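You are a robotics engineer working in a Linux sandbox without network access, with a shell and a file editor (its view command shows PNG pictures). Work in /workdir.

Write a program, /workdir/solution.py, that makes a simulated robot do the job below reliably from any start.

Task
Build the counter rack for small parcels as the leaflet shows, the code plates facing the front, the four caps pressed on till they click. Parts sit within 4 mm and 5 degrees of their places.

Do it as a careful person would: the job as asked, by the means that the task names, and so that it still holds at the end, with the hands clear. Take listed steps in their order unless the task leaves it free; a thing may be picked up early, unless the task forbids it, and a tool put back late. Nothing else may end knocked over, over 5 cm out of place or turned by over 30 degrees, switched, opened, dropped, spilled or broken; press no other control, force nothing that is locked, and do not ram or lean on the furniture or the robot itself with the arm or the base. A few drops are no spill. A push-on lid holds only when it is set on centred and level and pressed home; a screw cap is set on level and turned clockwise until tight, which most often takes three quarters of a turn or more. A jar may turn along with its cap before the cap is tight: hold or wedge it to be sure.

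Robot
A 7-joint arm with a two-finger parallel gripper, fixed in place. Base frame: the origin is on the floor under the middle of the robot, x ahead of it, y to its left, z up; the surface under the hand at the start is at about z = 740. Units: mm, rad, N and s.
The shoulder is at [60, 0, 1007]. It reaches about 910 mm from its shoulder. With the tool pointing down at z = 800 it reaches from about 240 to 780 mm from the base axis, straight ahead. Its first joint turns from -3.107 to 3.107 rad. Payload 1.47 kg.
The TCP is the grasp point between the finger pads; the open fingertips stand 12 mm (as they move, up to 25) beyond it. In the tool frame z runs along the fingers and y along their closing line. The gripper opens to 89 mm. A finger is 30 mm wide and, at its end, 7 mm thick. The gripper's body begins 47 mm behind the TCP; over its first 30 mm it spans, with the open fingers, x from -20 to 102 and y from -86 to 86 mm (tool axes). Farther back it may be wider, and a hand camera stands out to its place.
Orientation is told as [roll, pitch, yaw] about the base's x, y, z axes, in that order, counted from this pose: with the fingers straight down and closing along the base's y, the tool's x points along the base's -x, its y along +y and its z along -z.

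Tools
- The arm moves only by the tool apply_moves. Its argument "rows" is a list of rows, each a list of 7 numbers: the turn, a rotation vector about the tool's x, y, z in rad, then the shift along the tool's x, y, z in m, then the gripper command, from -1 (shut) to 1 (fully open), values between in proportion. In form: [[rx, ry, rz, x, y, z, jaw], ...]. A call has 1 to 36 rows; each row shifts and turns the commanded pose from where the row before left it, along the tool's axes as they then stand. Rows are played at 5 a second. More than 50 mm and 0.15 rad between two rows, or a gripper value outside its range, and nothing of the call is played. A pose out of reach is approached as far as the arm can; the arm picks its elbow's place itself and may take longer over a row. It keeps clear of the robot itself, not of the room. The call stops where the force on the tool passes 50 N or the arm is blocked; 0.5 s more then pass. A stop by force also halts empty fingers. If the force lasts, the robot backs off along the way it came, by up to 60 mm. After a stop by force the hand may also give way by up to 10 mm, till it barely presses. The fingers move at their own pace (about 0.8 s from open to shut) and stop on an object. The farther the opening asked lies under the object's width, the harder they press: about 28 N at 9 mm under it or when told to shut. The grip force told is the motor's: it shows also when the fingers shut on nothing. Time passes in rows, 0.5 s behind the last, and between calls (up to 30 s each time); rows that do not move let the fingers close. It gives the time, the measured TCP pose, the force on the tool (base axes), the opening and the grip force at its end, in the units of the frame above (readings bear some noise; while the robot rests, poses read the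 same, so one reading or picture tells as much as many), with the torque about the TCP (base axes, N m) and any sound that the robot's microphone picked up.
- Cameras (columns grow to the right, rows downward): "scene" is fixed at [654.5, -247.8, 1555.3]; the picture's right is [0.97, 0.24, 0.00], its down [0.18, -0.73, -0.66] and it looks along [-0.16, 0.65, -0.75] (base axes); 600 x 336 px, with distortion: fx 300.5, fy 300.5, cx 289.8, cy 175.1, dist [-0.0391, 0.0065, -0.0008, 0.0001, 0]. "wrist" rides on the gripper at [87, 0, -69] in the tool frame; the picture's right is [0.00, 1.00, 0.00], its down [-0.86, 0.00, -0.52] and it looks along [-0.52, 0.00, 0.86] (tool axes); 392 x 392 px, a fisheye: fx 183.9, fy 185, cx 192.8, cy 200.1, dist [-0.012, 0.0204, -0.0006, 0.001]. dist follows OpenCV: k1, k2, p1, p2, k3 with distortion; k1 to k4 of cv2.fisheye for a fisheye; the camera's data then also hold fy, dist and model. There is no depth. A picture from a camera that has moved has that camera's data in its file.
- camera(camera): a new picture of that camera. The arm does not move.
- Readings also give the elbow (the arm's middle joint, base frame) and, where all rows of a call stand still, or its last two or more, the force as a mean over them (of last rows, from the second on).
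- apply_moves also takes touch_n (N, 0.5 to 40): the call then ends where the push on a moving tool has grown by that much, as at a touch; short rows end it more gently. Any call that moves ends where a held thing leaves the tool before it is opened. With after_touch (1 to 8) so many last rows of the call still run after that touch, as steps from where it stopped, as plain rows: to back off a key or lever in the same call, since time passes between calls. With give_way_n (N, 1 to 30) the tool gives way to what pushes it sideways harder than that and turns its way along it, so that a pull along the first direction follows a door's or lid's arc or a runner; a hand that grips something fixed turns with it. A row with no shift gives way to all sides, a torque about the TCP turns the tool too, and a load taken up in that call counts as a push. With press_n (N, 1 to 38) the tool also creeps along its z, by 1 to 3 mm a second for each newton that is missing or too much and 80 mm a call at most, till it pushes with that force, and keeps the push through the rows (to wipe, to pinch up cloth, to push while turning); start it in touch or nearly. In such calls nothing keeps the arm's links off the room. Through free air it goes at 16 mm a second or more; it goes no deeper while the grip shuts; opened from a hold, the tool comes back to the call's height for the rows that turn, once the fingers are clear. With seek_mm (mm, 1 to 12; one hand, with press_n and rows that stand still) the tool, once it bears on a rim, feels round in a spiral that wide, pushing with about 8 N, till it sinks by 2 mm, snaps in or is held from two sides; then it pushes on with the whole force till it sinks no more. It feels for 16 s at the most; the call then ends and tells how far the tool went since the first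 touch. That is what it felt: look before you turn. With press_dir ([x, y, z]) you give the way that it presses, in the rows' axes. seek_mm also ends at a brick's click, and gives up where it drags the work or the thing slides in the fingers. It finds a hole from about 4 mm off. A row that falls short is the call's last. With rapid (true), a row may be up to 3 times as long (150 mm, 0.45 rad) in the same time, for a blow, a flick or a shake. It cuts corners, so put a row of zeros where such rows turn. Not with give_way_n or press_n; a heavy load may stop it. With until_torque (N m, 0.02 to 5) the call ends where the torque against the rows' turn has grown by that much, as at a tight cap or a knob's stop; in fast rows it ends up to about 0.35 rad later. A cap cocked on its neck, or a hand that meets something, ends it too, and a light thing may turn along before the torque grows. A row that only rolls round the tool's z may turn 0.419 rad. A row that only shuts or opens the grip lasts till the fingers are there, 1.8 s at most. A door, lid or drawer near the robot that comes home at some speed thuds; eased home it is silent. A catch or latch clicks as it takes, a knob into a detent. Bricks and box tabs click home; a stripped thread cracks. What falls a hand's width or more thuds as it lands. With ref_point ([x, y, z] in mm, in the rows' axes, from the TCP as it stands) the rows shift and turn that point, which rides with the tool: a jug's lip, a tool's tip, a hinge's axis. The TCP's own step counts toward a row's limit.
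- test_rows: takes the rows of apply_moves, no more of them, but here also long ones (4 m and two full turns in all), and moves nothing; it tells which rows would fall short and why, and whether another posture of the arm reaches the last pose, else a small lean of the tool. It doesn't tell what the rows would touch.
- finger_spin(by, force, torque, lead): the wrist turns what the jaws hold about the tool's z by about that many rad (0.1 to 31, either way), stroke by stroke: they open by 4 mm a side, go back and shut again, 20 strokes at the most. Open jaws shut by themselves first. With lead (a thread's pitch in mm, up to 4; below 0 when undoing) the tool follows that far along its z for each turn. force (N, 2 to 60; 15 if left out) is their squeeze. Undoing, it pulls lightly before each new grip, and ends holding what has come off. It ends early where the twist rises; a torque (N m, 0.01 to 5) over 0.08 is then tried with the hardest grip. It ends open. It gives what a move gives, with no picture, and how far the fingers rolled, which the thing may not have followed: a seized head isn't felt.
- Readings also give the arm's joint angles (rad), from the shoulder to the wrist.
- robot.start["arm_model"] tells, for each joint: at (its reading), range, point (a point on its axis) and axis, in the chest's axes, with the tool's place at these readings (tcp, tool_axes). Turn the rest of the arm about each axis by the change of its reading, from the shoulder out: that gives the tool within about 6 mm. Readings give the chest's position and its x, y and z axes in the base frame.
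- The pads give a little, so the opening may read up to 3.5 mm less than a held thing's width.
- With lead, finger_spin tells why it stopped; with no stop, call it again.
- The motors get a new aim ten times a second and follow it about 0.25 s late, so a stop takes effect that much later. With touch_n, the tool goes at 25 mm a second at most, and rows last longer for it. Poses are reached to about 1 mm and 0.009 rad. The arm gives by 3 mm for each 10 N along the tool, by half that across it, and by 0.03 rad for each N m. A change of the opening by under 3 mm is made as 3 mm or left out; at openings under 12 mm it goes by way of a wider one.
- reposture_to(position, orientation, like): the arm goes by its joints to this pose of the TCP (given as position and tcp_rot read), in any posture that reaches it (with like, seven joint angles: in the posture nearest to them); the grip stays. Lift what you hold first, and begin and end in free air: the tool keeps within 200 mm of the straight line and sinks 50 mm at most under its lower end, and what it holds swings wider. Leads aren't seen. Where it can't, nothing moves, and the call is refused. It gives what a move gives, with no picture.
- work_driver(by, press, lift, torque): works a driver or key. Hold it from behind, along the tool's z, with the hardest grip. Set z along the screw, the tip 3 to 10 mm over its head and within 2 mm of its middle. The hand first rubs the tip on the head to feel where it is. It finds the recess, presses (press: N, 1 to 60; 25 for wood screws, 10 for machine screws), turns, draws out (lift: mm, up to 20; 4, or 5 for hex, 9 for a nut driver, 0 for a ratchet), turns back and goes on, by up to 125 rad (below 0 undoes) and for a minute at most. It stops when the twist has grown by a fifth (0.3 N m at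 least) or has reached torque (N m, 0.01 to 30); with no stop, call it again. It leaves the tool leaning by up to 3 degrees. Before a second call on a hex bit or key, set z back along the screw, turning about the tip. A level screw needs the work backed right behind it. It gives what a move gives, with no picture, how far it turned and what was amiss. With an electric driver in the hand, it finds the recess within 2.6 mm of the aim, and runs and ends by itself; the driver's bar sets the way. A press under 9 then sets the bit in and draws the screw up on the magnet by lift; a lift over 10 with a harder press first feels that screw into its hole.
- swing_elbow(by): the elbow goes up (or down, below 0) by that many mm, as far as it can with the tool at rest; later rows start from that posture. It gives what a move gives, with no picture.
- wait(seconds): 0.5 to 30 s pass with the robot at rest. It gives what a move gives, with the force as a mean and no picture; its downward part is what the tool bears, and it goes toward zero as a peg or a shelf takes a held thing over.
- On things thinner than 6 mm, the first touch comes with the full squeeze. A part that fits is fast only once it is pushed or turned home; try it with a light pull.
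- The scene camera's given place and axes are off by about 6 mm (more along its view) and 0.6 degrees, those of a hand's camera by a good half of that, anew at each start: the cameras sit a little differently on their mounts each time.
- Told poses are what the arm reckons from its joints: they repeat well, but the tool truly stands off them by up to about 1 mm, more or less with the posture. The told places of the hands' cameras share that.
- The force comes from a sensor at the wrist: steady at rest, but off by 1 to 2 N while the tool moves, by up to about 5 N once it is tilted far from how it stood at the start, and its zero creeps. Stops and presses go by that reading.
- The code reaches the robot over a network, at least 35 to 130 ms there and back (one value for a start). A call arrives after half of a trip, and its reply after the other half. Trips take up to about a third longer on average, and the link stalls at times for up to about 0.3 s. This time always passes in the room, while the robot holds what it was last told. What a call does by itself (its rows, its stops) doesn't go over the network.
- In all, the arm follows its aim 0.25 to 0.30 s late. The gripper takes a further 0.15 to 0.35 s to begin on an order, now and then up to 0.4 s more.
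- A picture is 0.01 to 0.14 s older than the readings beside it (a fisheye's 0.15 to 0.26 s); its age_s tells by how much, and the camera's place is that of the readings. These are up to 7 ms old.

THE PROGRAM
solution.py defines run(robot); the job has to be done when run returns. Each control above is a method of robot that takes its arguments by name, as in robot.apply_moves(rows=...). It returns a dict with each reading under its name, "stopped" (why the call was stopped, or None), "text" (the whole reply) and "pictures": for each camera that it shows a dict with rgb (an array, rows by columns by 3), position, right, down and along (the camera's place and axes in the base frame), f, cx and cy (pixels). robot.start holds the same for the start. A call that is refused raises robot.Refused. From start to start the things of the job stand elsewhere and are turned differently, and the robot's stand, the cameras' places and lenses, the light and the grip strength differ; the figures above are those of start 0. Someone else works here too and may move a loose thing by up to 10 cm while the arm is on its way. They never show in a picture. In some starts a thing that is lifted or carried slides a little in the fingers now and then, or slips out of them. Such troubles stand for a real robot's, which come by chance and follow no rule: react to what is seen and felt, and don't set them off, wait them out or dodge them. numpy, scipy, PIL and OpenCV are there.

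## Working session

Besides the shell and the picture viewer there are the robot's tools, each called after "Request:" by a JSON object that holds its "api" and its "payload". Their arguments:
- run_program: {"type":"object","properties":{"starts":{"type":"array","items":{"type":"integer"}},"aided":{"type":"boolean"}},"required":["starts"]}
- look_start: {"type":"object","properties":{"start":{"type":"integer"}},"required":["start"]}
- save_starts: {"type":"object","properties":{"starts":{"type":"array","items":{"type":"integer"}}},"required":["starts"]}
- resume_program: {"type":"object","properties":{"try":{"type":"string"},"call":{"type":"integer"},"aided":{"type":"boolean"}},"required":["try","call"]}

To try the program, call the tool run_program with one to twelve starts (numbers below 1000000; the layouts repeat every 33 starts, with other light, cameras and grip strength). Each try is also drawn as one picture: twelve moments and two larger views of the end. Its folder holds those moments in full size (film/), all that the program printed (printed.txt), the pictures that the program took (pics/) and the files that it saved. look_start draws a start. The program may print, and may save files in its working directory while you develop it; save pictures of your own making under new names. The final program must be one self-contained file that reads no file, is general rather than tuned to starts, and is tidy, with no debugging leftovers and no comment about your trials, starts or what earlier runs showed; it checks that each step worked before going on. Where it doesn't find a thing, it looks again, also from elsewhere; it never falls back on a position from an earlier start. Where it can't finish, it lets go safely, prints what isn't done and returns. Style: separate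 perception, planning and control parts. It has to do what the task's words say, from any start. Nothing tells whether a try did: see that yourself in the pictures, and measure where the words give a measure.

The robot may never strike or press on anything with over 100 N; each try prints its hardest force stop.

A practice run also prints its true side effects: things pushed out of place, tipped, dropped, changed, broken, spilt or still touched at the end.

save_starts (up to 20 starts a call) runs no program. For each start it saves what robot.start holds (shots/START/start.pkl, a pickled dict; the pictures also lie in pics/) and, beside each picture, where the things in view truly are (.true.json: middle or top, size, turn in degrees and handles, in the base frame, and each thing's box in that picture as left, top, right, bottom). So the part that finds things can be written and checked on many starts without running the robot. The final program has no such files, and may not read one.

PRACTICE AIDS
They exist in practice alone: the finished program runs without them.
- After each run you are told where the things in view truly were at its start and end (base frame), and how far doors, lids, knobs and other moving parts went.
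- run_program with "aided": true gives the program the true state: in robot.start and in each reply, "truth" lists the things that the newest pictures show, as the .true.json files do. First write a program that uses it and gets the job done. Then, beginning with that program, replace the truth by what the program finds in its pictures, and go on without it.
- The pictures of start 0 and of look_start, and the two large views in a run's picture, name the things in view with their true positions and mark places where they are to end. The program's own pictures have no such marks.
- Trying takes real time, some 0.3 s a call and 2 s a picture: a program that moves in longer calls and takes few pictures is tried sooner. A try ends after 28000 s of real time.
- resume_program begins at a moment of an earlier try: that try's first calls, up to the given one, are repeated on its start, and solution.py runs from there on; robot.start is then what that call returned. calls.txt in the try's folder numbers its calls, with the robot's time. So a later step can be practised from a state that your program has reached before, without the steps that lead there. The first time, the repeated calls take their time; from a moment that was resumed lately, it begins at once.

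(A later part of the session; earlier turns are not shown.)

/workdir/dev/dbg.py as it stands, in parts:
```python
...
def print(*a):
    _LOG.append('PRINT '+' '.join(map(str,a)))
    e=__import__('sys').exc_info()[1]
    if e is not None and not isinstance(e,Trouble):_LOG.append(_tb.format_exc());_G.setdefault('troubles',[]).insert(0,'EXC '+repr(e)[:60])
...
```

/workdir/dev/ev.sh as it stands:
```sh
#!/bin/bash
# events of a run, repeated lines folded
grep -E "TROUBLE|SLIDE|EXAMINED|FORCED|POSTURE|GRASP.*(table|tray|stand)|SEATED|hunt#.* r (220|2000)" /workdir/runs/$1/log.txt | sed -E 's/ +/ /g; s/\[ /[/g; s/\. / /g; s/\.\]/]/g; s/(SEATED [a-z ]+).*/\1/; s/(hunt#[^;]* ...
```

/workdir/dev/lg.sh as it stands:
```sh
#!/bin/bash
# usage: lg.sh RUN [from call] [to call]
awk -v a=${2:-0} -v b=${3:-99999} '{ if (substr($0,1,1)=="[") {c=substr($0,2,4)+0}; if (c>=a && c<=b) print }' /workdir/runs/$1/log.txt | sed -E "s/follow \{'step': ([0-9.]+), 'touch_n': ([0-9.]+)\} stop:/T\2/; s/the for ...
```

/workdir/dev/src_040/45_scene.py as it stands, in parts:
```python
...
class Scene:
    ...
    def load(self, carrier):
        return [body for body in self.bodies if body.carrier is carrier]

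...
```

Request:
{"api": "run_program", "payload": {"starts": [1,9,45,48,49,7,47,51]}}

```text
start 1: the program ran to its end; ended at 1306 s after 537 calls; force stops 0; side effects: none; picture: runs/041_start1/film.png
truly, at the start (base frame, mm): rack base middle [529.0, 441.0, 762.0], turned -55.0 degrees; rack post middle [378.0, 680.0, 833.0], turned -45.0 degrees; rack post middle [415.0, 643.0, 833.0], turned -45.0 degrees; rack post middle [339.0, 640.0, 833.0], turned -45.0 degrees; rack post middle [375.0, 603.0, 833.0], turned -45.0 degrees; front beam middle [362.0, 284.0, 753.0], turned 142.0 degrees; rear beam middle [363.0, 391.0, 753.0], turned 128.0 degrees; shelf panel middle [214.0, 560.0, 764.0], turned 45.0 degrees; wire back middle [143.0, 658.0, 766.0], turned 51.0 degrees; shelf divider middle [663.0, 313.0, 768.0], turned -45.0 degrees; shelf divider middle [692.0, 284.0, 768.0], turned -45.0 degrees; shelf divider middle [720.0, 256.0, 768.0], turned -45.0 degrees; shelf divider middle [748.0, 228.0, 768.0], turned -45.0 degrees; shelf divider middle [776.0, 199.0, 768.0], turned -45.0 degrees; code plate middle [602.0, 211.0, 763.0], turned -45.0 degrees; code plate middle [675.0, 138.0, 763.0], turned -45.0 degrees
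truly, at the end (base frame, mm): rack base middle [506.0, 417.0, 762.0], turned -56.0 degrees; rack post middle [628.0, 349.0, 843.0], turned -56.0 degrees; rack post middle [525.0, 279.0, 843.0], turned -56.0 degrees; rack post middle [487.0, 555.0, 843.0], turned -56.0 degrees; rack post middle [384.0, 485.0, 843.0], turned -56.0 degrees; front beam middle [453.0, 381.0, 853.0], turned -56.0 degrees; rear beam middle [557.0, 452.0, 853.0], turned 124.0 degrees; shelf panel middle [507.0, 417.0, 865.0], turned -56.0 degrees; wire back middle [143.0, 658.0, 766.0], turned 51.0 degrees; shelf divider middle [507.0, 417.0, 779.0], turned -56.0 degrees; shelf divider middle [539.0, 369.0, 779.0], turned -56.0 degrees; shelf divider middle [748.0, 228.0, 768.0], turned -45.0 degrees; shelf divider middle [776.0, 199.0, 768.0], turned -45.0 degrees; code plate middle [445.0, 376.0, 774.0], turned -55.0 degrees; code plate middle [676.0, 137.0, 763.0], turned -45.0 degrees; post cap middle [507.0, 173.0, 747.0], turned 54.0 degrees
seated 11 calls 538 cpu 463 troubles ['divider slipped out of the fingers*1', 'rear beam did not come between the*1', 'posture*1', 'rear beam slipped out of the finge*1', 'purple code plate slipped out of t*1', 'purple code plate cannot be grippe*16']

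start 9: the program ran to its end; ended at 3673 s after 1203 calls; force stops 0; side effects: rack cap0 on the floor; picture: runs/041_start9/film.png
truly, at the start (base frame, mm): rack base middle [501.0, 376.0, 762.0], turned -45.0 degrees; rack post middle [378.0, 609.0, 833.0], turned -45.0 degrees; rack post middle [415.0, 572.0, 833.0], turned -45.0 degrees; rack post middle [339.0, 569.0, 833.0], turned -45.0 degrees; rack post middle [375.0, 532.0, 833.0], turned -45.0 degrees; front beam middle [358.0, 199.0, 753.0], turned -62.0 degrees; rear beam middle [405.0, 280.0, 753.0], turned 135.0 degrees; shelf panel middle [214.0, 489.0, 764.0], turned 45.0 degrees; wire back middle [156.0, 605.0, 766.0], turned -131.0 degrees; shelf divider middle [663.0, 242.0, 768.0], turned -45.0 degrees; shelf divider middle [692.0, 214.0, 768.0], turned -45.0 degrees; shelf divider middle [720.0, 185.0, 768.0], turned -45.0 degrees; shelf divider middle [748.0, 157.0, 768.0], turned -45.0 degrees; shelf divider middle [776.0, 129.0, 768.0], turned -45.0 degrees; code plate middle [602.0, 141.0, 763.0], turned -45.0 degrees; code plate middle [675.0, 67.0, 763.0], turned -45.0 degrees
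truly, at the end (base frame, mm): rack base middle [466.0, 385.0, 762.0], turned -44.0 degrees; rack post middle [599.0, 342.0, 843.0], turned -44.0 degrees; rack post middle [512.0, 254.0, 843.0], turned -44.0 degrees; rack post middle [420.0, 517.0, 843.0], turned -44.0 degrees; rack post middle [334.0, 428.0, 843.0], turned -44.0 degrees; front beam middle [421.0, 340.0, 853.0], turned -44.0 degrees; rear beam middle [509.0, 430.0, 853.0], turned 136.0 degrees; shelf panel middle [466.0, 386.0, 865.0], turned -44.0 degrees; wire back middle [509.0, 429.0, 892.0], turned 136.0 degrees; shelf divider middle [466.0, 385.0, 779.0], turned -44.0 degrees; shelf divider middle [507.0, 346.0, 779.0], turned -44.0 degrees; shelf divider middle [439.0, 413.0, 887.0], turned -44.0 degrees; shelf divider middle [493.0, 360.0, 887.0], turned -44.0 degrees; code plate middle [415.0, 332.0, 774.0], turned -44.0 degrees; code plate middle [413.0, 332.0, 861.0], turned -44.0 degrees; post cap middle [-13.0, 312.0, 7.0], turned -161.0 degrees
seated 15 calls 1204 cpu 1547 troubles ['slid divider 12*1', 'post slipped out of the fingers*1', 'slid wire back 13*1', 'wire back slipped out of the finge*3', 'base is not where it was seen*3', 'slid wire back 5*1', 'wire back was put by*1', 'cap slipped out of the fingers*2', 'cap had to be slid*2', 'cap does not go into its place*1', 'cap cannot be gripped where it is*13', 'p was not found*1']

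start 45: the program ran to its end; ended at 1681 s after 748 calls; force stops 0; side effects: none; picture: runs/041_start45/film.png
truly, at the start (base frame, mm): rack base middle [485.0, 420.0, 762.0], turned -41.0 degrees; rack post middle [343.0, 644.0, 833.0], turned -45.0 degrees; rack post middle [380.0, 607.0, 833.0], turned -45.0 degrees; rack post middle [303.0, 605.0, 833.0], turned -45.0 degrees; rack post middle [340.0, 568.0, 833.0], turned -45.0 degrees; front beam middle [350.0, 251.0, 753.0], turned -45.0 degrees; rear beam middle [387.0, 315.0, 753.0], turned 139.0 degrees; shelf panel middle [215.0, 488.0, 762.0], turned -123.0 degrees; wire back middle [195.0, 692.0, 766.0], turned 55.0 degrees; shelf divider middle [628.0, 277.0, 768.0], turned -45.0 degrees; shelf divider middle [656.0, 249.0, 768.0], turned -45.0 degrees; shelf divider middle [684.0, 221.0, 768.0], turned -45.0 degrees; shelf divider middle [713.0, 192.0, 768.0], turned -45.0 degrees; shelf divider middle [741.0, 164.0, 768.0], turned -45.0 degrees; code plate middle [566.0, 176.0, 763.0], turned -45.0 degrees; code plate middle [640.0, 103.0, 763.0], turned -45.0 degrees
truly, at the end (base frame, mm): rack base middle [485.0, 420.0, 762.0], turned -41.0 degrees; rack post middle [620.0, 384.0, 843.0], turned -41.0 degrees; rack post middle [432.0, 548.0, 844.0], turned -41.0 degrees; rack post middle [539.0, 291.0, 843.0], turned -41.0 degrees; rack post middle [351.0, 455.0, 843.0], turned -41.0 degrees; front beam middle [443.0, 371.0, 853.0], turned -41.0 degrees; rear beam middle [526.0, 466.0, 853.0], turned 139.0 degrees; shelf panel middle [485.0, 420.0, 865.0], turned -41.0 degrees; wire back middle [526.0, 466.0, 892.0], turned -41.0 degrees; shelf divider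 middle [445.0, 458.0, 784.0], turned -41.0 degrees; shelf divider middle [487.0, 419.0, 779.0], turned -41.0 degrees; shelf divider middle [528.0, 383.0, 779.0], turned -41.0 degrees; shelf divider middle [457.0, 444.0, 887.0], turned -41.0 degrees; shelf divider middle [515.0, 395.0, 887.0], turned -41.0 degrees; code plate middle [437.0, 364.0, 774.0], turned -41.0 degrees; code plate middle [437.0, 364.0, 861.0], turned -41.0 degrees
seated 19 calls 749 cpu 560 troubles ['divider slipped out of the fingers*2', 'divider had to be slid*2', 'posture*1', 'slid divider 27*1', 'slid post 15*1', 'post slipped out of the fingers*1', 'slid post 6*1', 'slid divider 18*1', 'slid divider -10*1', 'divider does not go into its place*2', 'divider was put by*1', 'cap slipped out of the fingers*1']

start 48: the program ran to its end; ended at 1785 s after 725 calls; force stops 0; side effects: none; picture: runs/041_start48/film.png
truly, at the start (base frame, mm): rack base middle [496.0, 336.0, 762.0], turned -54.0 degrees; rack post middle [343.0, 573.0, 833.0], turned -45.0 degrees; rack post middle [380.0, 537.0, 833.0], turned -45.0 degrees; rack post middle [303.0, 534.0, 833.0], turned -45.0 degrees; rack post middle [340.0, 497.0, 833.0], turned -45.0 degrees; front beam middle [317.0, 165.0, 753.0], turned -39.0 degrees; rear beam middle [345.0, 254.0, 753.0], turned 125.0 degrees; shelf panel middle [178.0, 454.0, 764.0], turned 45.0 degrees; wire back middle [236.0, 680.0, 766.0], turned 47.0 degrees; shelf divider middle [628.0, 206.0, 768.0], turned -45.0 degrees; shelf divider middle [656.0, 178.0, 768.0], turned -45.0 degrees; shelf divider middle [684.0, 150.0, 768.0], turned -45.0 degrees; shelf divider middle [713.0, 122.0, 768.0], turned -45.0 degrees; shelf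 divider middle [741.0, 93.0, 768.0], turned -45.0 degrees; code plate middle [566.0, 105.0, 763.0], turned -45.0 degrees; code plate middle [640.0, 32.0, 763.0], turned -45.0 degrees
truly, at the end (base frame, mm): rack base middle [496.0, 336.0, 762.0], turned -54.0 degrees; rack post middle [619.0, 271.0, 843.0], turned -54.0 degrees; rack post middle [472.0, 473.0, 843.0], turned -54.0 degrees; rack post middle [519.0, 198.0, 843.0], turned -144.0 degrees; rack post middle [372.0, 400.0, 843.0], turned -53.0 degrees; front beam middle [444.0, 297.0, 853.0], turned -54.0 degrees; rear beam middle [546.0, 372.0, 853.0], turned 126.0 degrees; shelf panel middle [495.0, 335.0, 865.0], turned -53.0 degrees; wire back middle [546.0, 372.0, 892.0], turned 126.0 degrees; shelf divider middle [462.0, 381.0, 779.0], turned -54.0 degrees; shelf divider middle [496.0, 335.0, 779.0], turned -54.0 degrees; shelf divider middle [473.0, 366.0, 887.0], turned -54.0 degrees; shelf divider middle [518.0, 304.0, 887.0], turned -53.0 degrees; code plate middle [436.0, 291.0, 774.0], turned -54.0 degrees; code plate middle [436.0, 291.0, 861.0], turned -54.0 degrees; post cap middle [371.0, 400.0, 928.0], turned -144.0 degrees
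seated 19 calls 726 cpu 658 troubles ['post slipped out of the fingers*2', 'slid post 21*1', 'front beam slipped out of the fing*1', 'divider slipped out of the fingers*2', 'divider had to be slid*1', 'cap slipped out of the fingers*2', 'slid cap 3*1']

start 49: the program ran to its end; ended at 2806 s after 908 calls; force stops 0; side effects: none; picture: runs/041_start49/film.png
truly, at the start (base frame, mm): rack base middle [493.0, 320.0, 762.0], turned -52.0 degrees; rack post middle [343.0, 573.0, 833.0], turned -45.0 degrees; rack post middle [380.0, 537.0, 833.0], turned -45.0 degrees; rack post middle [303.0, 534.0, 833.0], turned -45.0 degrees; rack post middle [340.0, 497.0, 833.0], turned -45.0 degrees; front beam middle [251.0, 220.0, 753.0], turned 128.0 degrees; rear beam middle [380.0, 221.0, 753.0], turned 135.0 degrees; shelf panel middle [178.0, 454.0, 764.0], turned 45.0 degrees; wire back middle [142.0, 590.0, 766.0], turned -122.0 degrees; shelf divider middle [628.0, 206.0, 768.0], turned -45.0 degrees; shelf divider middle [656.0, 178.0, 768.0], turned -45.0 degrees; shelf divider middle [684.0, 150.0, 768.0], turned -45.0 degrees; shelf divider middle [713.0, 122.0, 768.0], turned -45.0 degrees; shelf divider middle [741.0, 93.0, 768.0], turned -45.0 degrees; code plate middle [566.0, 105.0, 763.0], turned -45.0 degrees; code plate middle [640.0, 32.0, 763.0], turned -45.0 degrees
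truly, at the end (base frame, mm): rack base middle [493.0, 320.0, 762.0], turned -52.0 degrees; rack post middle [620.0, 261.0, 844.0], turned -52.0 degrees; rack post middle [467.0, 458.0, 844.0], turned -52.0 degrees; rack post middle [521.0, 183.0, 843.0], turned -142.0 degrees; rack post middle [367.0, 381.0, 843.0], turned -52.0 degrees; front beam middle [442.0, 281.0, 853.0], turned -52.0 degrees; rear beam middle [544.0, 360.0, 853.0], turned 128.0 degrees; shelf panel middle [496.0, 322.0, 866.0], turned -52.0 degrees; wire back middle [142.0, 590.0, 766.0], turned -122.0 degrees; shelf divider middle [473.0, 353.0, 887.0], turned -53.0 degrees; shelf divider middle [496.0, 331.0, 866.0], turned -142.0 degrees; code plate middle [435.0, 275.0, 774.0], turned -52.0 degrees; code plate middle [433.0, 275.0, 861.0], turned -52.0 degrees; post cap middle [618.0, -147.0, 747.0], turned 87.0 degrees; post cap middle [462.0, -6.0, 747.0], turned -68.0 degrees; post cap middle [603.0, -29.0, 747.0], turned -29.0 degrees
seated 13 calls 909 cpu 2231 troubles ['slid green code plate 6*1', 'slid post 36*1', 'post slipped out of the fingers*2', 'posture*3', 'post does not go into its place*1', 'slid post 11*1', 'front beam slipped out of the fing*1', 'divider slipped out of the fingers*2', 'divider had to be slid*17']

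start 7: the program ran to its end; ended at 1118 s after 504 calls; force stops 0; side effects: none; picture: runs/041_start7/film.png
truly, at the start (base frame, mm): rack base middle [405.0, 505.0, 762.0], turned -36.0 degrees; rack post middle [272.0, 715.0, 833.0], turned -45.0 degrees; rack post middle [309.0, 678.0, 833.0], turned -45.0 degrees; rack post middle [233.0, 675.0, 833.0], turned -45.0 degrees; rack post middle [269.0, 639.0, 833.0], turned -45.0 degrees; front beam middle [266.0, 336.0, 753.0], turned -38.0 degrees; rear beam middle [325.0, 376.0, 753.0], turned 137.0 degrees; shelf panel middle [107.0, 595.0, 764.0], turned 45.0 degrees; wire back middle [130.0, 800.0, 766.0], turned 41.0 degrees; shelf divider middle [557.0, 348.0, 768.0], turned -45.0 degrees; shelf divider middle [585.0, 320.0, 768.0], turned -45.0 degrees; shelf divider middle [614.0, 291.0, 768.0], turned -45.0 degrees; shelf divider middle [642.0, 263.0, 768.0], turned -45.0 degrees; shelf divider middle [670.0, 235.0, 768.0], turned -45.0 degrees; code plate middle [496.0, 247.0, 763.0], turned -45.0 degrees; code plate middle [569.0, 173.0, 763.0], turned -45.0 degrees
truly, at the end (base frame, mm): rack base middle [405.0, 505.0, 762.0], turned -36.0 degrees; rack post middle [543.0, 481.0, 843.0], turned -36.0 degrees; rack post middle [469.0, 381.0, 844.0], turned -36.0 degrees; rack post middle [342.0, 629.0, 843.0], turned -36.0 degrees; rack post middle [268.0, 530.0, 843.0], turned -37.0 degrees; front beam middle [367.0, 453.0, 853.0], turned -36.0 degrees; rear beam middle [442.0, 555.0, 853.0], turned 144.0 degrees; shelf panel middle [406.0, 505.0, 866.0], turned -37.0 degrees; wire back middle [442.0, 555.0, 892.0], turned -36.0 degrees; shelf divider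 middle [375.0, 527.0, 887.0], turned -36.0 degrees; shelf divider middle [436.0, 482.0, 887.0], turned -37.0 degrees; code plate middle [362.0, 445.0, 774.0], turned -36.0 degrees; code plate middle [362.0, 446.0, 861.0], turned -37.0 degrees; post cap middle [543.0, 481.0, 928.0], turned 53.0 degrees; post cap middle [268.0, 530.0, 928.0], turned -36.0 degrees; post cap middle [470.0, 381.0, 929.0], turned -36.0 degrees
seated 19 calls 505 cpu 277 troubles ['divider slipped out of the fingers*1', 'shelf panel slipped out of the fin*1', 'cap slipped out of the fingers*1']

start 47: the program ran to its end; ended at 3224 s after 1173 calls; force stops 0; side effects: rack cap0 on the floor; picture: runs/041_start47/film.png
truly, at the start (base frame, mm): rack base middle [471.0, 425.0, 762.0], turned -47.0 degrees; rack post middle [343.0, 644.0, 833.0], turned -45.0 degrees; rack post middle [380.0, 607.0, 833.0], turned -45.0 degrees; rack post middle [303.0, 605.0, 833.0], turned -45.0 degrees; rack post middle [340.0, 568.0, 833.0], turned -45.0 degrees; front beam middle [260.0, 306.0, 753.0], turned -54.0 degrees; rear beam middle [418.0, 255.0, 753.0], turned 131.0 degrees; shelf panel middle [178.0, 525.0, 764.0], turned 45.0 degrees; wire back middle [152.0, 677.0, 766.0], turned 62.0 degrees; shelf divider middle [628.0, 277.0, 768.0], turned -45.0 degrees; shelf divider middle [656.0, 249.0, 768.0], turned -45.0 degrees; shelf divider middle [684.0, 221.0, 768.0], turned -45.0 degrees; shelf divider middle [713.0, 192.0, 768.0], turned -45.0 degrees; shelf divider middle [741.0, 164.0, 768.0], turned -45.0 degrees; code plate middle [566.0, 176.0, 763.0], turned -45.0 degrees; code plate middle [640.0, 103.0, 763.0], turned -45.0 degrees
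truly, at the end (base frame, mm): rack base middle [471.0, 425.0, 762.0], turned -47.0 degrees; rack post middle [602.0, 376.0, 843.0], turned 133.0 degrees; rack post middle [431.0, 558.0, 844.0], turned -47.0 degrees; rack post middle [512.0, 291.0, 843.0], turned -47.0 degrees; rack post middle [341.0, 473.0, 843.0], turned -47.0 degrees; front beam middle [425.0, 381.0, 853.0], turned -47.0 degrees; rear beam middle [517.0, 467.0, 853.0], turned 133.0 degrees; shelf panel middle [472.0, 424.0, 865.0], turned -46.0 degrees; wire back middle [517.0, 467.0, 892.0], turned 133.0 degrees; shelf divider middle [471.0, 424.0, 779.0], turned -47.0 degrees; shelf divider middle [510.0, 384.0, 779.0], turned -47.0 degrees; shelf divider middle [445.0, 452.0, 887.0], turned -46.0 degrees; shelf divider middle [498.0, 397.0, 887.0], turned -46.0 degrees; code plate middle [418.0, 375.0, 774.0], turned -47.0 degrees; code plate middle [418.0, 374.0, 861.0], turned -47.0 degrees; post cap middle [341.0, 473.0, 928.0], turned -46.0 degrees
seated 17 calls 1174 cpu 1183 troubles ['post slipped out of the fingers*1', 'post had to be slid*2', 'front beam slipped out of the fing*1', 'front beam is not where it was see*1', 'purple code plate slipped out of t*1', 'cap slipped out of the fingers*3', 'p was not found*16', 'cap cannot be gripped where it is*1']

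start 51: the program ran to its end; ended at 1715 s after 757 calls; force stops 0; side effects: none; picture: runs/041_start51/film.png
truly, at the start (base frame, mm): rack base middle [522.0, 261.0, 762.0], turned -44.0 degrees; rack post middle [414.0, 503.0, 833.0], turned -45.0 degrees; rack post middle [450.0, 466.0, 833.0], turned -45.0 degrees; rack post middle [374.0, 463.0, 833.0], turned -45.0 degrees; rack post middle [411.0, 426.0, 833.0], turned -45.0 degrees; front beam middle [377.0, 117.0, 753.0], turned -49.0 degrees; rear beam middle [435.0, 159.0, 753.0], turned 138.0 degrees; shelf panel middle [249.0, 383.0, 764.0], turned 45.0 degrees; wire back middle [393.0, 647.0, 766.0], turned -127.0 degrees; shelf divider middle [699.0, 136.0, 768.0], turned -45.0 degrees; shelf divider middle [727.0, 107.0, 768.0], turned -45.0 degrees; shelf divider middle [755.0, 79.0, 768.0], turned -45.0 degrees; shelf divider middle [783.0, 51.0, 768.0], turned -45.0 degrees; shelf divider middle [812.0, 23.0, 768.0], turned -45.0 degrees; code plate middle [637.0, 35.0, 763.0], turned -45.0 degrees; code plate middle [711.0, -39.0, 763.0], turned -45.0 degrees
truly, at the end (base frame, mm): rack base middle [522.0, 261.0, 762.0], turned -44.0 degrees; rack post middle [655.0, 218.0, 843.0], turned -44.0 degrees; rack post middle [475.0, 392.0, 843.0], turned -44.0 degrees; rack post middle [568.0, 129.0, 843.0], turned -44.0 degrees; rack post middle [388.0, 303.0, 843.0], turned -44.0 degrees; front beam middle [477.0, 215.0, 853.0], turned -44.0 degrees; rear beam middle [564.0, 305.0, 853.0], turned 136.0 degrees; shelf panel middle [521.0, 260.0, 865.0], turned -44.0 degrees; wire back middle [565.0, 306.0, 892.0], turned 136.0 degrees; shelf divider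 middle [482.0, 300.0, 779.0], turned -44.0 degrees; shelf divider middle [521.0, 261.0, 779.0], turned -44.0 degrees; shelf divider middle [561.0, 223.0, 779.0], turned -44.0 degrees; shelf divider middle [495.0, 287.0, 887.0], turned -44.0 degrees; shelf divider middle [549.0, 234.0, 887.0], turned -45.0 degrees; code plate middle [470.0, 208.0, 774.0], turned -44.0 degrees; code plate middle [470.0, 207.0, 861.0], turned -44.0 degrees
seated 19 calls 758 cpu 452 troubles ['slid divider 8*1', 'post slipped out of the fingers*3', 'slid post 4*1', 'purple code plate slipped out of t*2', 'posture*2', 'cap slipped out of the fingers*2', 'cap did not come between the finge*1']
```

```bash
cd /workdir; X="hunt|POSTURE" W=130 dev/ev.sh 041_start45 0 330; grep -n "LOWER divider\|SEATED divider" runs/041_start45/log.txt | cut -c1-140
```

```text
38 SEATED green code plate 
47 FORCED DROP divider [535.1 390.2 894.6]
49 TROUBLE the divider slipped out of the fingers
68 EXAMINED 1.47 [560 371 758] up[-0.8 0.6 0 ]
73 SLIDE divider [25.3 30.9 0 ] drag slant 0
73 TROUBLE the divider had to be slid
92 EXAMINED 1.47 [577 391 758] up[-0.8 0.6 0 ]
98 SLIDE divider [12.7 15.4 0 ] drag slant 0
98 TROUBLE the divider had to be slid
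117 EXAMINED 1.41 [585 401 758] up[-0.8 0.6 0 ]
119 GRASP divider at [-1.6 -42 23 ] out [-1 0 0] w 46 tilt 20 slant 20 depth 1.9 open 68 -> table[46 594 742] up[-1 0 0]
138 GRASP divider at [-1.6 14 23 ] out [-1 0 0] w 46 tilt 40 slant 40 depth 1.9 open 68 -> tray[644 295 795] up[0 1 -0]
177 SEATED divider 
186 FORCED DROP divider [615.4 306 895.8]
188 TROUBLE the divider slipped out of the fingers
207 EXAMINED 1.24 [657 249 768] up[0 -0 1]
225 SEATED divider 
242 SEATED divider 
259 SEATED post 
277 SEATED post 
286 FORCED DROP post [494.1 369.7 1063.8]
288 TROUBLE the post slipped out of the fingers
307 EXAMINED 0.57 [477 408 864] up[0.1 -0.1 1 ]
68:[133   403] LOWER divider True height 2.5 q [0.3 1.4] 
85:[152   437] LOWER divider True height -2.3 q [-0.  -0.9] 
102:[174   499] LOWER divider True height -7.4 q [-0.7  0.7] 
104:[177   503] SEATED divider (-0.3 -0.1 0.3 | -0.0 -0.0 0.1)
135:[222   612] LOWER divider True height -0.0 q [ 0.1 -0. ] 
137:[225   616] SEATED divider (0.2 -0.1 0.3 | -0.0 0.2 0.1)
151:[239   639] LOWER divider True height 0.5 q [ 0.1 -0.1] 
153:[242   643] SEATED divider (-0.0 0.5 0.2 | -0.1 0.1 -0.1)
326:[433  1060] LOWER divider True height 0.7 q [0.4 0.1] 
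328:[436  1064] SEATED divider (-0.6 1.5 1.1 | -0.0 0.1 -0.1)
344:[450  1095] LOWER divider False height 10.3 q [ 0.3 -0.1] 
351:[455  1102] LOWER divider False height 10.5 q [ 0.3 -0. ] 
358:[460  1110] LOWER divider False height 10.5 q [ 0.3 -0.1] 
365:[465  1118] LOWER divider False height 10.2 q [ 0.3 -0. ] 
372:[470  1126] LOWER divider False height 10.2 q [ 0.3 -0. ] 
379:[475  1134] LOWER divider False height 11.1 q [ 0.3 -0.1] 
392:[494  1179] LOWER divider False height 13.9 q [ 0.3 -0.1] 
399:[499  1187] LOWER divider False height 13.1 q [ 0.3 -0.1] 
406:[504  1194] LOWER divider False height 13.7 q [ 0.3 -0.1] 
413:[509  1202] LOWER divider False height 13.6 q [ 0.3 -0.1] 
420:[514  1209] LOWER divider False height 13.0 q [ 0.3 -0. ] 
427:[519  1216] LOWER divider False height 13.2 q [ 0.3 -0.1] 
438:[538  1257] LOWER divider False height 16.1 q [ 0.3 -0.3] 
444:[543  1262] LOWER divider False height 15.0 q [ 0.3 -0.3] 
450:[548  1267] LOWER divider False height 15.2 q [ 0.3 -0.3] 
456:[553  1272] LOWER divider False height 15.0 q [ 0.3 -0.3] 
462:[558  1277] LOWER divider False height 13.3 q [ 0.3 -0.3] 
468:[563  1282] LOWER divider False height 14.4 q [ 0.3 -0.3] 
470:[565  1284] LOWER divider False height 14.5 q [ 0.3 -0.3] 
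495:[601  1381] LOWER divider True height 0.8 q [0.7 0.1] 
497:[604  1384] SEATED divider (-0.2 0.7 1.3 | -0.1 0.1 0.0)
```

```bash
cd /workdir; W=150 dev/lg.sh 041_start45 156 180; W=150 dev/lg.sh 041_start45 286 330 | grep -v "^\[.*SURVEY"; python - <<'E'
import pickle,numpy as np
S=pickle.load(open('/workdir/runs/041_start45/states.pkl','rb'))
for k in sorted(S):
    if k in (177,225,242,259,277) or 288<=k<=345 or k>740:
        print(k,[np.round(p[:3,3],1).tolist() for n,p,c in S[k]['bodies'] if n=='divider' and c is not None and abs(p[2,3]-756)<12])
E
```

```text
[158 462] fit#21 divider 0.68 (0.1 0.1 0 | 0 0.7 0);
[158 462] flips divider [2.06] -> [2.36] 
[158 462] GRASP divider at [ 0. 0. 46.] out [0. 0. 1.] w 3.1 tilt 50 slant 40 depth 31 open 25 -> step
[160 467] T5 None left (0.5 0.2 0.7 | 0.3 0 -0.1) F [ 0.5 -0.1 -0.5] w 24.3 
[162 471] T10 None left (0.1 -0.2 0.4 | 0 -0.2 0.1) F [ 0.5 -0.3 -0.4] w 3.2 
[163 471] fit#22 held divider slid 0.1 tell 0.92 (0.1 0.1 0.1 | 0 0 0)
[163 471] TOOK divider w 3.2 F [ 0.5 -0.3 -0.4] q [-0.2 1.5]
[167 488] POSTURE True [ 0.9 -0.1 0.1 1.8 0. 1.4 -0. ] None
[169 491] fit#23 base 0.80 (0.5 -1.3 0.3 | 0 0 -0.1);
[169 491] fit#24 held divider SLID 27.1 tell 0.37 (-20.6 0 17.6 | 0 0.1 0)
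[171 495] T4 None left (0 0.2 -0.3 | 0.2 0.2 0) F [ 0.7 -0.2 -0.7] w 2.9 
[172 495] fit#25 base 0.78 (0.1 0.3 0.1 | 0 -0.1 0);
[172 495] fit#26 held divider slid 0 tell 0.36 (0 -0.1 0 | 0 0 0)
[173 497] T4 None left (-0.1 0.1 -0.6 | 0 -0.1 -0.3) F [ 0.4 0. -0.6] w 2.9 
[174 499] T3 None left (0 0.8 0.7 | 0 -0.2 -0.3) F [ 0.6 -0.2 -0.6] w 2.9 
[174 499] LOWER divider True height -7.4 q [-0.7 0.7] 
[177 503] fit#27 divider 0.48 (0.2 -0.1 0 | 0 0 0); base 0.72 (0 0.3 -0.2 | 0 0 0);
[177 503] SEATED divider (-0.3 -0.1 0.3 | 0 0 0.1)
[179 508] fit#28 divider 0.45 (1.1 0.5 0 | -0.2 0.1 -0.1);
[179 508] GRASP divider at [ 0. 0. 46.] out [0. 0. 1.] w 3.1 tilt 0 slant 0 depth 31 open 25 -> step
[286 719] FORCED DROP post [ 494.1 369.7 1063.8]
[286 728] follow {} stop: ing le the tool left (29.8 -55.8 -93.1 | -0.1 -0.1 0.6) F [ 0.5 -0.2 -0.6] w 0 
[288 732] TROUBLE the post slipped out of the fingers
PRINT Looking again: the post slipped out of the fingers.
[299 746] hunt#8 post r 220 0.44 [474. 408. 868.] up[-0. 0.1 -1. ]; 0.34 [449. 415. 867.] up[ 0.3 -0. -0.9]; 0.33 [472. 410. 868.] up[ 0. 0. -1.]
[307 781] hunt#9 post r 109 0.58 [477. 409. 862.] up[-0.1 0.1 -1. ]; 0.33 [479. 408. 881.] up[-0.1 0.1 -1. ]; 0.29 [476. 411. 868.] up[-0. 0.1 -1. ]
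[307 781] flips post [0.95] -> [0.54] 
[307 781] EXAMINED 0.57 [477. 408. 864.] up[ 0.1 -0.1 1. ]
[316 813] hunt#10 post r 2000 0.48 [476. 409. 858.] up[ 0.1 -0.1 1. ]; 0.40 [478. 408. 856.] up[ 0.1 -0.1 1. ]; 0.25 [690. 404. 804.] up[ 0.6 -0.4 -0.
[318 834] fit#60 post 0.48 (4.8 0.1 0 | 0 0 2.1);
[318 834] flips post [0.54] -> [0.56] 
[318 834] GRASP post at [ 0. 0. 175.] out [0. 0. 1.] w 16 tilt 0 slant 8 depth 48 open 38 -> step
[320 838] T5 None left (0.6 0.2 0.3 | -0.1 -0.2 0) F [ 0.6 0. -0.6] w 37.8 
[322 843] T10 None left (-0.3 -0.1 0 | 0 -0.1 0) F [ 1. 0.5 -0.9] w 16.0 
[323 843] fit#61 held post SLID 5.9 tell 0.59 (-1.3 0 5.9 | 0 -0.6 0)
[323 843] TOOK post w 16.0 F [ 1. 0.5 -0.9] q [ 0.4 -0. ]
[325 848] fit#62 base 0.67 (-1.6 -0.3 -0.4 | 0 0 0.1);
[325 848] fit#63 held post slid 0 tell 0.58 (0 -0.1 0 | 0 0 0)
[327 852] T4 None left (-0.3 0.3 -0.4 | 0.1 0.3 -0.1) F [ 1. 0.1 -1.1] w 16.0 
[328 852] fit#64 base 0.67 (-0.2 -0.2 0 | 0 0 0);
[328 852] fit#65 held post slid 0 tell 0.57 (-0.1 -0.1 0 | 0 0 0)
[329 854] T4 None left (0.4 -0.7 -0.4 | 0.1 0.3 -0.1) F [ 0.7 0.1 -1.5] w 16.0 
[330 857] T3 row 9:he force on the tool left (0.2 0 -11.9 | 0 0.3 -0.1) F [1.3 0.3 0.2] w 16.0 
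177 [[656.1, 250.8, 745.3], [684.3, 222.5, 745.3], [712.6, 194.2, 745.3], [740.8, 165.9, 745.3], [442.7, 457.3, 756.2]]
225 [[685.4, 222.9, 745.3], [713.8, 194.7, 745.3], [742.2, 166.6, 745.3], [442.7, 457.7, 756.4], [485.5, 420.5, 756.5]]
242 [[528.0, 384.6, 756.7], [713.8, 194.7, 745.3], [742.2, 166.6, 745.3], [442.5, 458.1, 756.6], [485.3, 420.9, 756.7]]
259 [[528.8, 384.7, 755.3], [713.8, 194.7, 745.3], [742.2, 166.6, 745.3], [443.2, 458.1, 755.1], [486.1, 421.0, 755.3]]
277 [[528.6, 383.9, 755.0], [713.8, 194.7, 745.3], [742.2, 166.6, 745.3], [443.1, 457.4, 754.9], [485.9, 420.3, 755.1]]
289 [[528.6, 383.9, 755.0], [713.8, 194.7, 745.3], [742.2, 166.6, 745.3], [443.1, 457.4, 754.9], [485.9, 420.3, 755.1]]
334 [[527.2, 385.3, 754.6], [713.1, 194.6, 745.3], [741.6, 166.5, 745.3], [441.7, 458.7, 754.6], [484.5, 421.6, 754.7]]
745 [[527.7, 384.4, 754.3], [442.2, 457.8, 754.3], [485.0, 420.7, 754.4]]
746 [[527.7, 384.4, 754.3], [442.2, 457.8, 754.3], [485.0, 420.7, 754.4]]
747 [[527.7, 384.4, 754.3], [442.2, 457.8, 754.3], [485.0, 420.7, 754.4]]
```

```bash
cd /workdir; sed -n 1,40p dev/show.py; grep -n "fit#.* base" runs/041_start45/log.txt | sed -n 1,14p | cut -c1-100
```

```text
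# usage: show.py RUN fit# [fit#...]   (overlay of the last view of each fit; 'p12' = plain picture of call 12)
exec(open('/workdir/dev/common.py').read())
KINDS={k.name:k for k in globals().copy().values() if isinstance(k,Kind)}
def load(run):
    d=sorted(glob.glob(f'/workdir/runs/{run}*'),key=len)[0];return loadlog(d+'/log.pkl'),loadlog(d+'/fits.pkl')
def fitstate(L,F,i):
    vs,bs,n,m=F[i]
    V=[View(L[j][2]['pictures']['wrist'],o,m.copy()) for j,o in vs]
    return V,[Body(KINDS[k],p,h) for k,p,h in bs],n
if __name__=='__main__':
    L,F=load(sys.argv[1]);out=[];sc=int(os.environ.get('SC',2));crop=eval(os.environ.get('CROP','(0,20,392,330)'))
    for a in sys.argv[2:]:
        if a[0]=='p':
            im=list(L[int(a[1:])][2]['pictures'].values())[-1]['rgb'].astype(np.float32)*1.3
            out.append(cv2.resize(im,None,fx=sc,fy=sc,interpolation=cv2.INTER_CUBIC)[crop[1]*sc:crop[3]*sc,crop[0]*sc:crop[2]*sc]);continue
        V,B,n=fitstate(L,F,int(a));out.append(draw(V[-1],B,sc,crop,B[:n]))
    save(tile(out,int(os.environ.get('COLS',2))),'a.png')
9:[ 30    91]   fit#2 base 0.72 (-0.6 0.3 0.3 | -0.0 0.0 0.0);
12:[ 33    94]   fit#4 base 0.76 (0.2 -0.2 0.2 | -0.0 0.0 0.0);
17:[ 38   101]   fit#6 green code plate 0.81 (-0.1 0.1 0.1 | -0.0 0.0 -0.1); base 0.78 (0.2 0.0 -0.1
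95:[169   491]   fit#23 base 0.80 (0.5 -1.3 0.3 | -0.0 -0.0 -0.1);
98:[172   495]   fit#25 base 0.78 (0.1 0.3 0.1 | -0.0 -0.1 -0.0);
103:[177   503]   fit#27 divider 0.48 (0.2 -0.1 0.0 | 0.0 0.0 0.0); base 0.72 (0.0 0.3 -0.2 | -0.0 -
128:[217   605]   fit#32 base 0.69 (-0.0 -0.6 0.3 | 0.1 -0.0 -0.1);
131:[220   608]   fit#34 base 0.69 (-0.0 -0.0 0.2 | 0.1 -0.0 0.0);
136:[225   616]   fit#36 divider 0.72 (0.4 -0.2 0.2 | -0.0 0.2 0.1); base 0.69 (0.3 -0.0 -0.1 | 0.0 
144:[234   631]   fit#39 base 0.69 (-0.2 0.2 0.4 | 0.0 -0.0 0.1);
147:[237   635]   fit#41 base 0.69 (-0.2 -0.1 0.0 | 0.1 -0.0 0.0);
152:[242   643]   fit#43 divider 0.80 (-0.1 0.5 0.0 | -0.1 0.1 -0.1); base 0.67 (-0.0 0.0 -0.1 | 0.0
160:[251   660]   fit#46 base 0.76 (0.3 0.6 -0.7 | -0.0 -0.0 0.1);
163:[254   665]   fit#48 base 0.79 (0.2 0.0 -0.5 | -0.0 -0.0 -0.0);
```

```bash
cd /workdir; SC=3 CROP="(96,90,296,290)" COLS=3 python dev/show.py 041_start45 24 26 27 p169 p172 p177
```

```text
(no output)
```

View /workdir/dev/a.png

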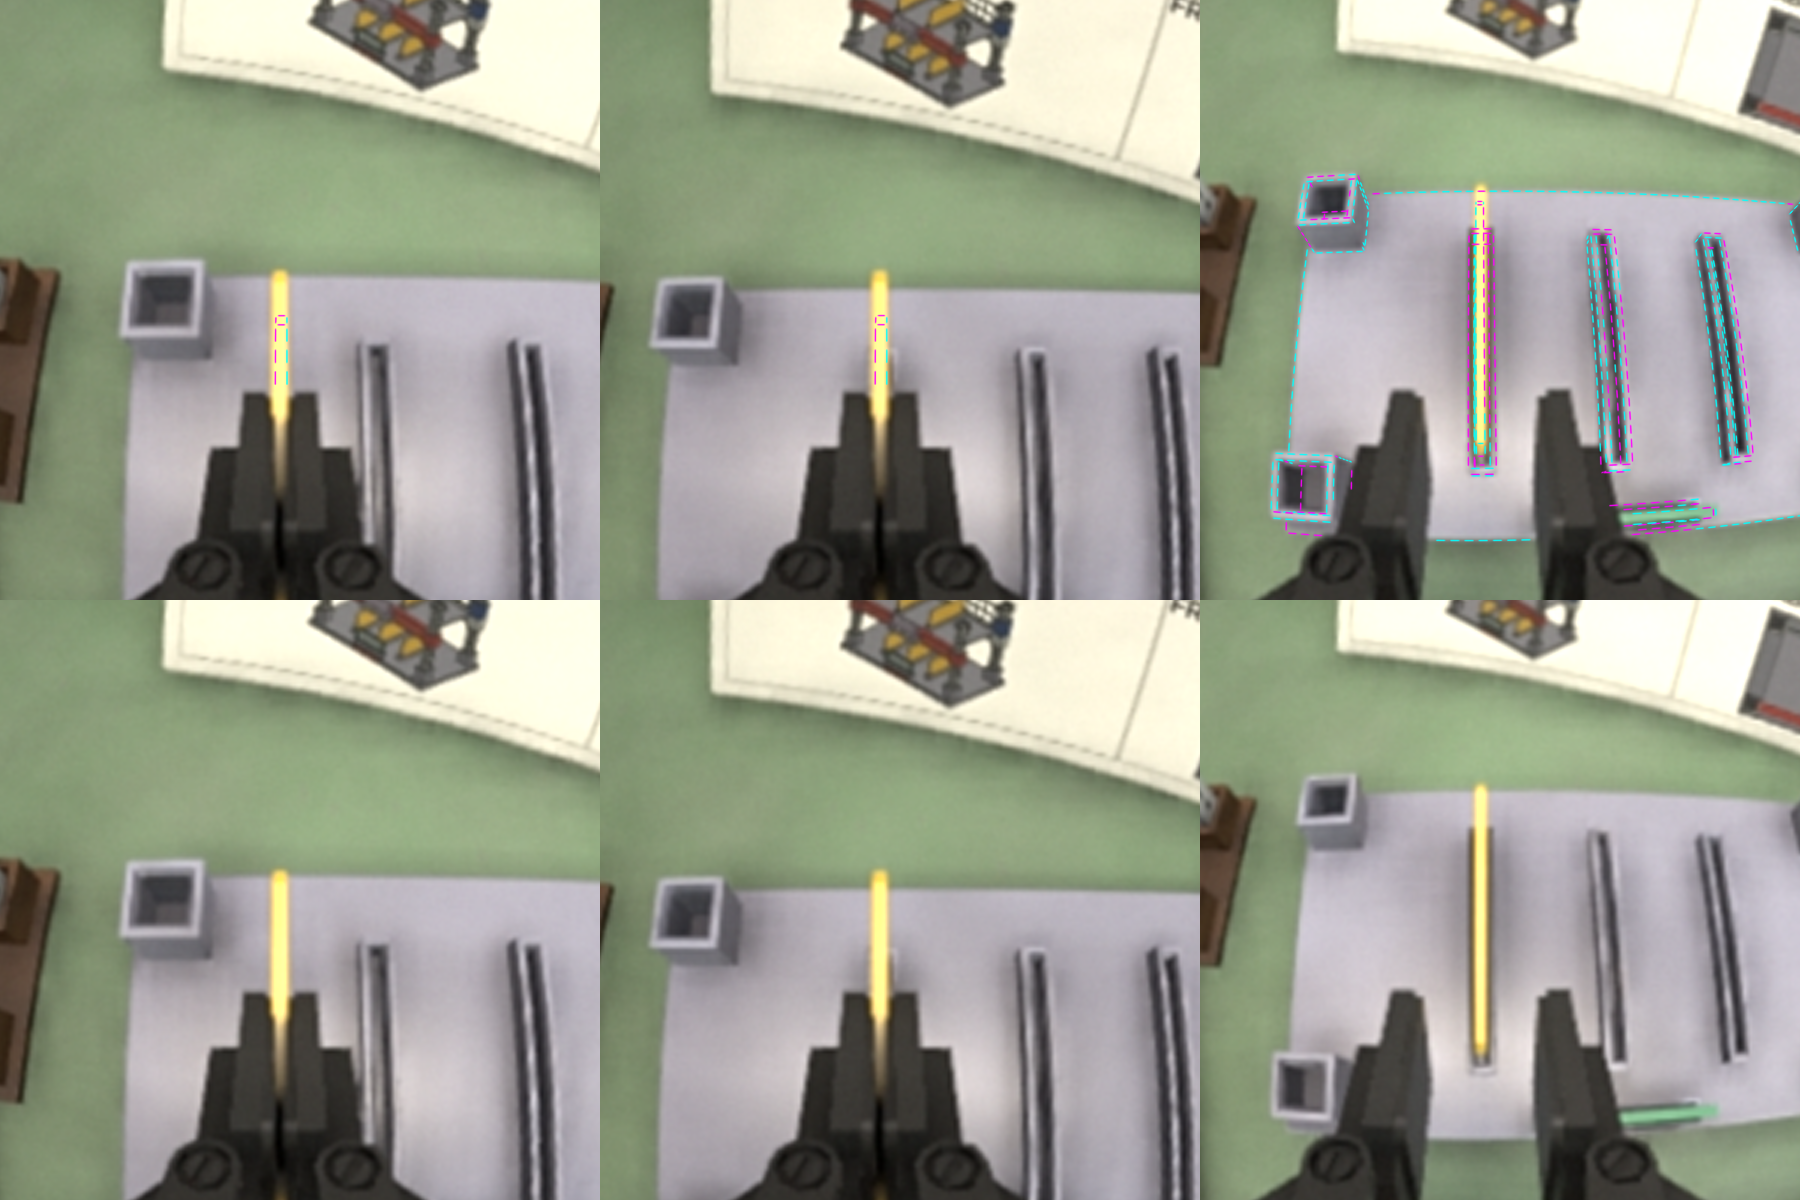

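```bash
cd /workdir; cat src/35_fit.py; cat src/45_scene.py | sed -n '/^def refine_held/,/^class Scene/p' | head -5; grep -n "^def \|^class " src/45_scene.py src/30_camera.py
```

```text
class Freedom:
    """How far some bodies, as one, may be from where they are thought to be: six spreads about a pivot in the first."""

    def __init__(self, bodies, spread, pivot=np.eye(4)):
        self.bodies, self.spread = bodies, np.array(spread, float)
        self.frame, self.twist = bodies[0].pose @ pivot, np.zeros(6)
        self.pivots = {body: inverse(body.pose) @ self.frame for body in bodies}

    def chain(self, body):
        """The matrix that turns a twist at the pivot into a twist of that body."""
        rotation, position = self.pivots[body][:3, :3], self.pivots[body][:3, 3]
        return np.block([[rotation, np.cross(position, rotation.T).T], [0 * rotation, rotation]])

    def move(self, step):
        self.twist = self.twist + step
        for body, pivot in self.pivots.items():
            body.pose = nudged(self.frame, self.twist) @ inverse(pivot)

    def outlines(self, view, scene):
        scene = self.bodies + [body for body in scene if body not in self.pivots]
        return [outline for outline in (Outline(view, body, scene) for body in self.bodies) if len(outline)]


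def sweep(views, scene, freedom):
    """Tries a grid of poses over the body's freest axes and keeps the one that meets most edges."""
    window, tables, slopes, weights = 16, [], [], []
    for view in views:
        for outline in freedom.outlines(view, scene):
            outline.match(1.5)
            slopes.append(outline.linearise()[1] @ freedom.chain(outline.body))
            tables.append((outline.responses(window)[1] / 0.12).clip(0, 1))
            weights.append(outline.weight)
    if not tables:
        return
    table, slope, weight = (np.concatenate(a).astype(np.float32) for a in (tables, slopes, weights))
    motion = np.sqrt(weight @ slope ** 2 / weight.sum()) * 2.5 * freedom.spread
    finest = max(9, int(np.cbrt(1e7 / len(table)) / 2))
    counts = np.where(motion >= np.sort(motion)[-3], np.minimum(np.floor(motion / 0.6), finest), 0).astype(int)
    shares = np.stack(np.meshgrid(*(np.arange(-n, n + 1) / max(n, 1) for n in counts)), -1).reshape(-1, 6)
    twists = (shares * 2.5 * freedom.spread).astype(np.float32)
    blur = max(0.8, 0.9 * (motion / np.maximum(counts, 1))[counts > 0].max(initial=0))
    table = cv2.GaussianBlur(table * weight[:, None], (0, 0), blur, sigmaY=0.01)
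    table[:, [0, -1]] = 0
    columns = np.rint(2 * twists @ slope.T + table.shape[1] // 2).astype(np.int32).clip(0, table.shape[1] - 1)
    scores = table[np.arange(len(table)), columns].sum(1)
    freedom.move(twists[(scores - 0.2 * (shares ** 2).sum(1)).argmax()])


def fit(views, scene, freedoms, mount_spread=1e-6, windows=(3.0, 2.0, 1.5)):
    """Moves the bodies, and the camera within its slack, until their edges lie on the pictures' edges.

    Returns, for each freedom, the share of its edges that the pictures confirm.
    """
    first_view = 6 * len(freedoms)
    spread = np.concatenate([f.spread for f in freedoms] + [ARM_SLACK] * len(views) + [np.zeros(6) + mount_spread])
    mount, start = views[0].mount, views[0].mount.copy()
    for window in windows:
        outlines = [(i, k, outline) for i, freedom in enumerate(freedoms) for k, view in enumerate(views)
                    for outline in freedom.outlines(view, scene)]
        for _ in range(3):
            state = np.concatenate([f.twist for f in freedoms] + [v.slack for v in views] + [mount - start])
            normal, pull = np.eye(len(spread)), -state / spread
            for i, k, outline in outlines:
                outline.match(window)
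                miss, by_body, by_camera = outline.linearise()
                slope = np.c_[by_body @ freedoms[i].chain(outline.body), by_camera * (not outline.body.held), by_camera]
                index = np.r_[6 * i:6 * i + 6, first_view + 6 * k:first_view + 6 * k + 6, -6:0]
                slope *= spread[index]
                weight = outline.weight * outline.strength / (1 + (miss / (0.35 * window)) ** 2) ** 2 / PIXEL_NOISE ** 2
                normal[np.ix_(index, index)] += slope.T @ (slope * weight[:, None])
                pull[index] -= slope.T @ (miss * weight)
            steps = (np.linalg.solve(normal, pull) * spread).reshape(-1, 6)
            for freedom, step in zip(freedoms, steps):
                freedom.move(step)
            for view, step in zip(views, steps[len(freedoms):]):
                view.slack += step
            mount += steps[-1]
    evidence = np.zeros((len(freedoms), 2))
    for i, _, outline in outlines:
        evidence[i] += outline.agreement()
    for view in views:
        view.slack = np.zeros(6)
    return evidence[:, 0] / (evidence[:, 1] + 2)


def refine(views, scene, bodies, spread, pivot=np.eye(4)):
    """Fits some bodies, as one, from some way off; returns the share of their edges that the pictures confirm."""
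    freedom = Freedom(bodies, spread, pivot)
    sweep(views, scene, freedom)
    return fit(views, scene, [freedom])[0]


def calibrate(views, scene, body):
    """Finds how the camera sits on its mount from views of one body on the table."""
    others = [other for other in scene if other is not body]
    for view in views:
        seen = Body(body.kind, body.pose)
        if refine([view], others, [seen], (6, 6, 4, 0.007, 0.007, 0.015)) > 0.4:
            view.slack = twist_between(view.told, body.pose @ inverse(seen.pose) @ view.camera) - view.mount
    fit(views, scene, [Freedom([body], (10, 10, 0.1, 1e-4, 1e-4, 0.03))], MOUNT_SPREAD, (3.0, 2.0, 1.5, 1.5))


def tone(colours):
    return np.log(np.asarray(colours, np.float32) + 12)


def colour_miss(view, scene, body):
    """How far the picture's colours over a body are from the body's own, whatever the brightness."""
    points = apply(body.pose, body.shape.skin)
    _, expected, owner = view.render([body, *scene, view.hand], points)
    ratio = (tone(view.sample(view.project(points))) - tone(expected))[owner == 0]
    return np.abs(ratio - np.median(ratio)).mean() if len(ratio) else np.inf


def preference(view, scene, first, second):
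    """How much more a picture looks like the first body than like the second in its stead, from -1 to 1."""
    fineness, area = 2, np.zeros(2 * np.array(view.image.shape[:2]), np.uint8)
    for body in (first, second):
        pixels = view.project(apply(body.pose, body.shape.skin))
        cv2.fillConvexPoly(area, cv2.convexHull(np.rint(fineness * pixels).astype(np.int32)), 1)
    pixels = np.argwhere(cv2.dilate(area, np.ones((13, 13))))[:, ::-1] / fineness
    pixels = pixels[view.shows(pixels)][::1 + len(pixels) // 30000]
    points = view.camera[:3, 3] + view.rays(pixels)
    _, behind, owner = blocked = view.render([*scene, view.hand], points)
    meant, hits = [], []
    for body in (first, second):
        depth, colour, own = view.render([body], points)
        hits.append((own == 0) & (depth < blocked[0] + 0.5))
        meant.append(tone(np.where(hits[-1][:, None], colour, behind)))
    seen, meant, hits = tone(view.sample(pixels)), np.array(meant), np.array(hits)
    alike, clear = np.abs(meant[0] - meant[1]).max(1) < 0.02, (owner != len(scene)) | hits.all(0)
    for own in (True, False):
        sample = alike & clear & (hits == own).all(0)
        meant[hits == own] += np.median((seen - meant[0])[sample], axis=0) if sample.any() else 0
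    apart, off = (a - 0.6 * a.mean(1, keepdims=True) for a in (meant[0] - meant[1], seen - meant.mean(0)))
    size = np.linalg.norm(apart, axis=1) + 1e-6
    weight = np.minimum(size / 0.3, 1) * (clear & ~alike)
    return weight @ (2 * (off * apart).sum(1) / size ** 2).clip(-1, 1) / (weight.sum() + 15 * fineness ** 2)


def weigh_flips(views, scene, part):
    """Adds what the pictures tell of which way round a part is, and turns it the likeliest way."""
    flips, others = part.kind.flips, [body for body in scene if body is not part]
    for index in 1 + np.flatnonzero(part.leads[1:] < 3):
        part.leads[index] += sum(preference(view, others, part, Body(part.kind, part.pose @ flips[index])) for view in views)
    best = part.leads.argmin()
    part.pose, part.leads = part.pose @ flips[best], part.leads[np.arange(len(flips)) ^ best] - part.leads[best]

def refine_held(view, scene, part, grasp):
    """Fits the held part where it was, unless the picture clearly shows that it slid; returns how far it slid."""
    before, down = grasp.hold, unit(-view.tool[2, :3] * [1, 0, 1])
    part.pose, slid = before, (before @ grasp.tool)[:3, 3] @ down
    slides = np.arange(min(0.0, 1.5 - slid), min(bite_of(part, grasp, down), 48), 3.0)
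src/45_scene.py:17:def play(body):
src/45_scene.py:30:def nearest_views(views, body, count=2):
src/45_scene.py:39:def telling_share(view, scene, part, way):
src/45_scene.py:50:def bite_of(part, grasp, down):
src/45_scene.py:56:def refine_held(view, scene, part, grasp):
src/45_scene.py:74:class Scene:
src/30_camera.py:15:class View:
src/30_camera.py:91:class Outline:
```

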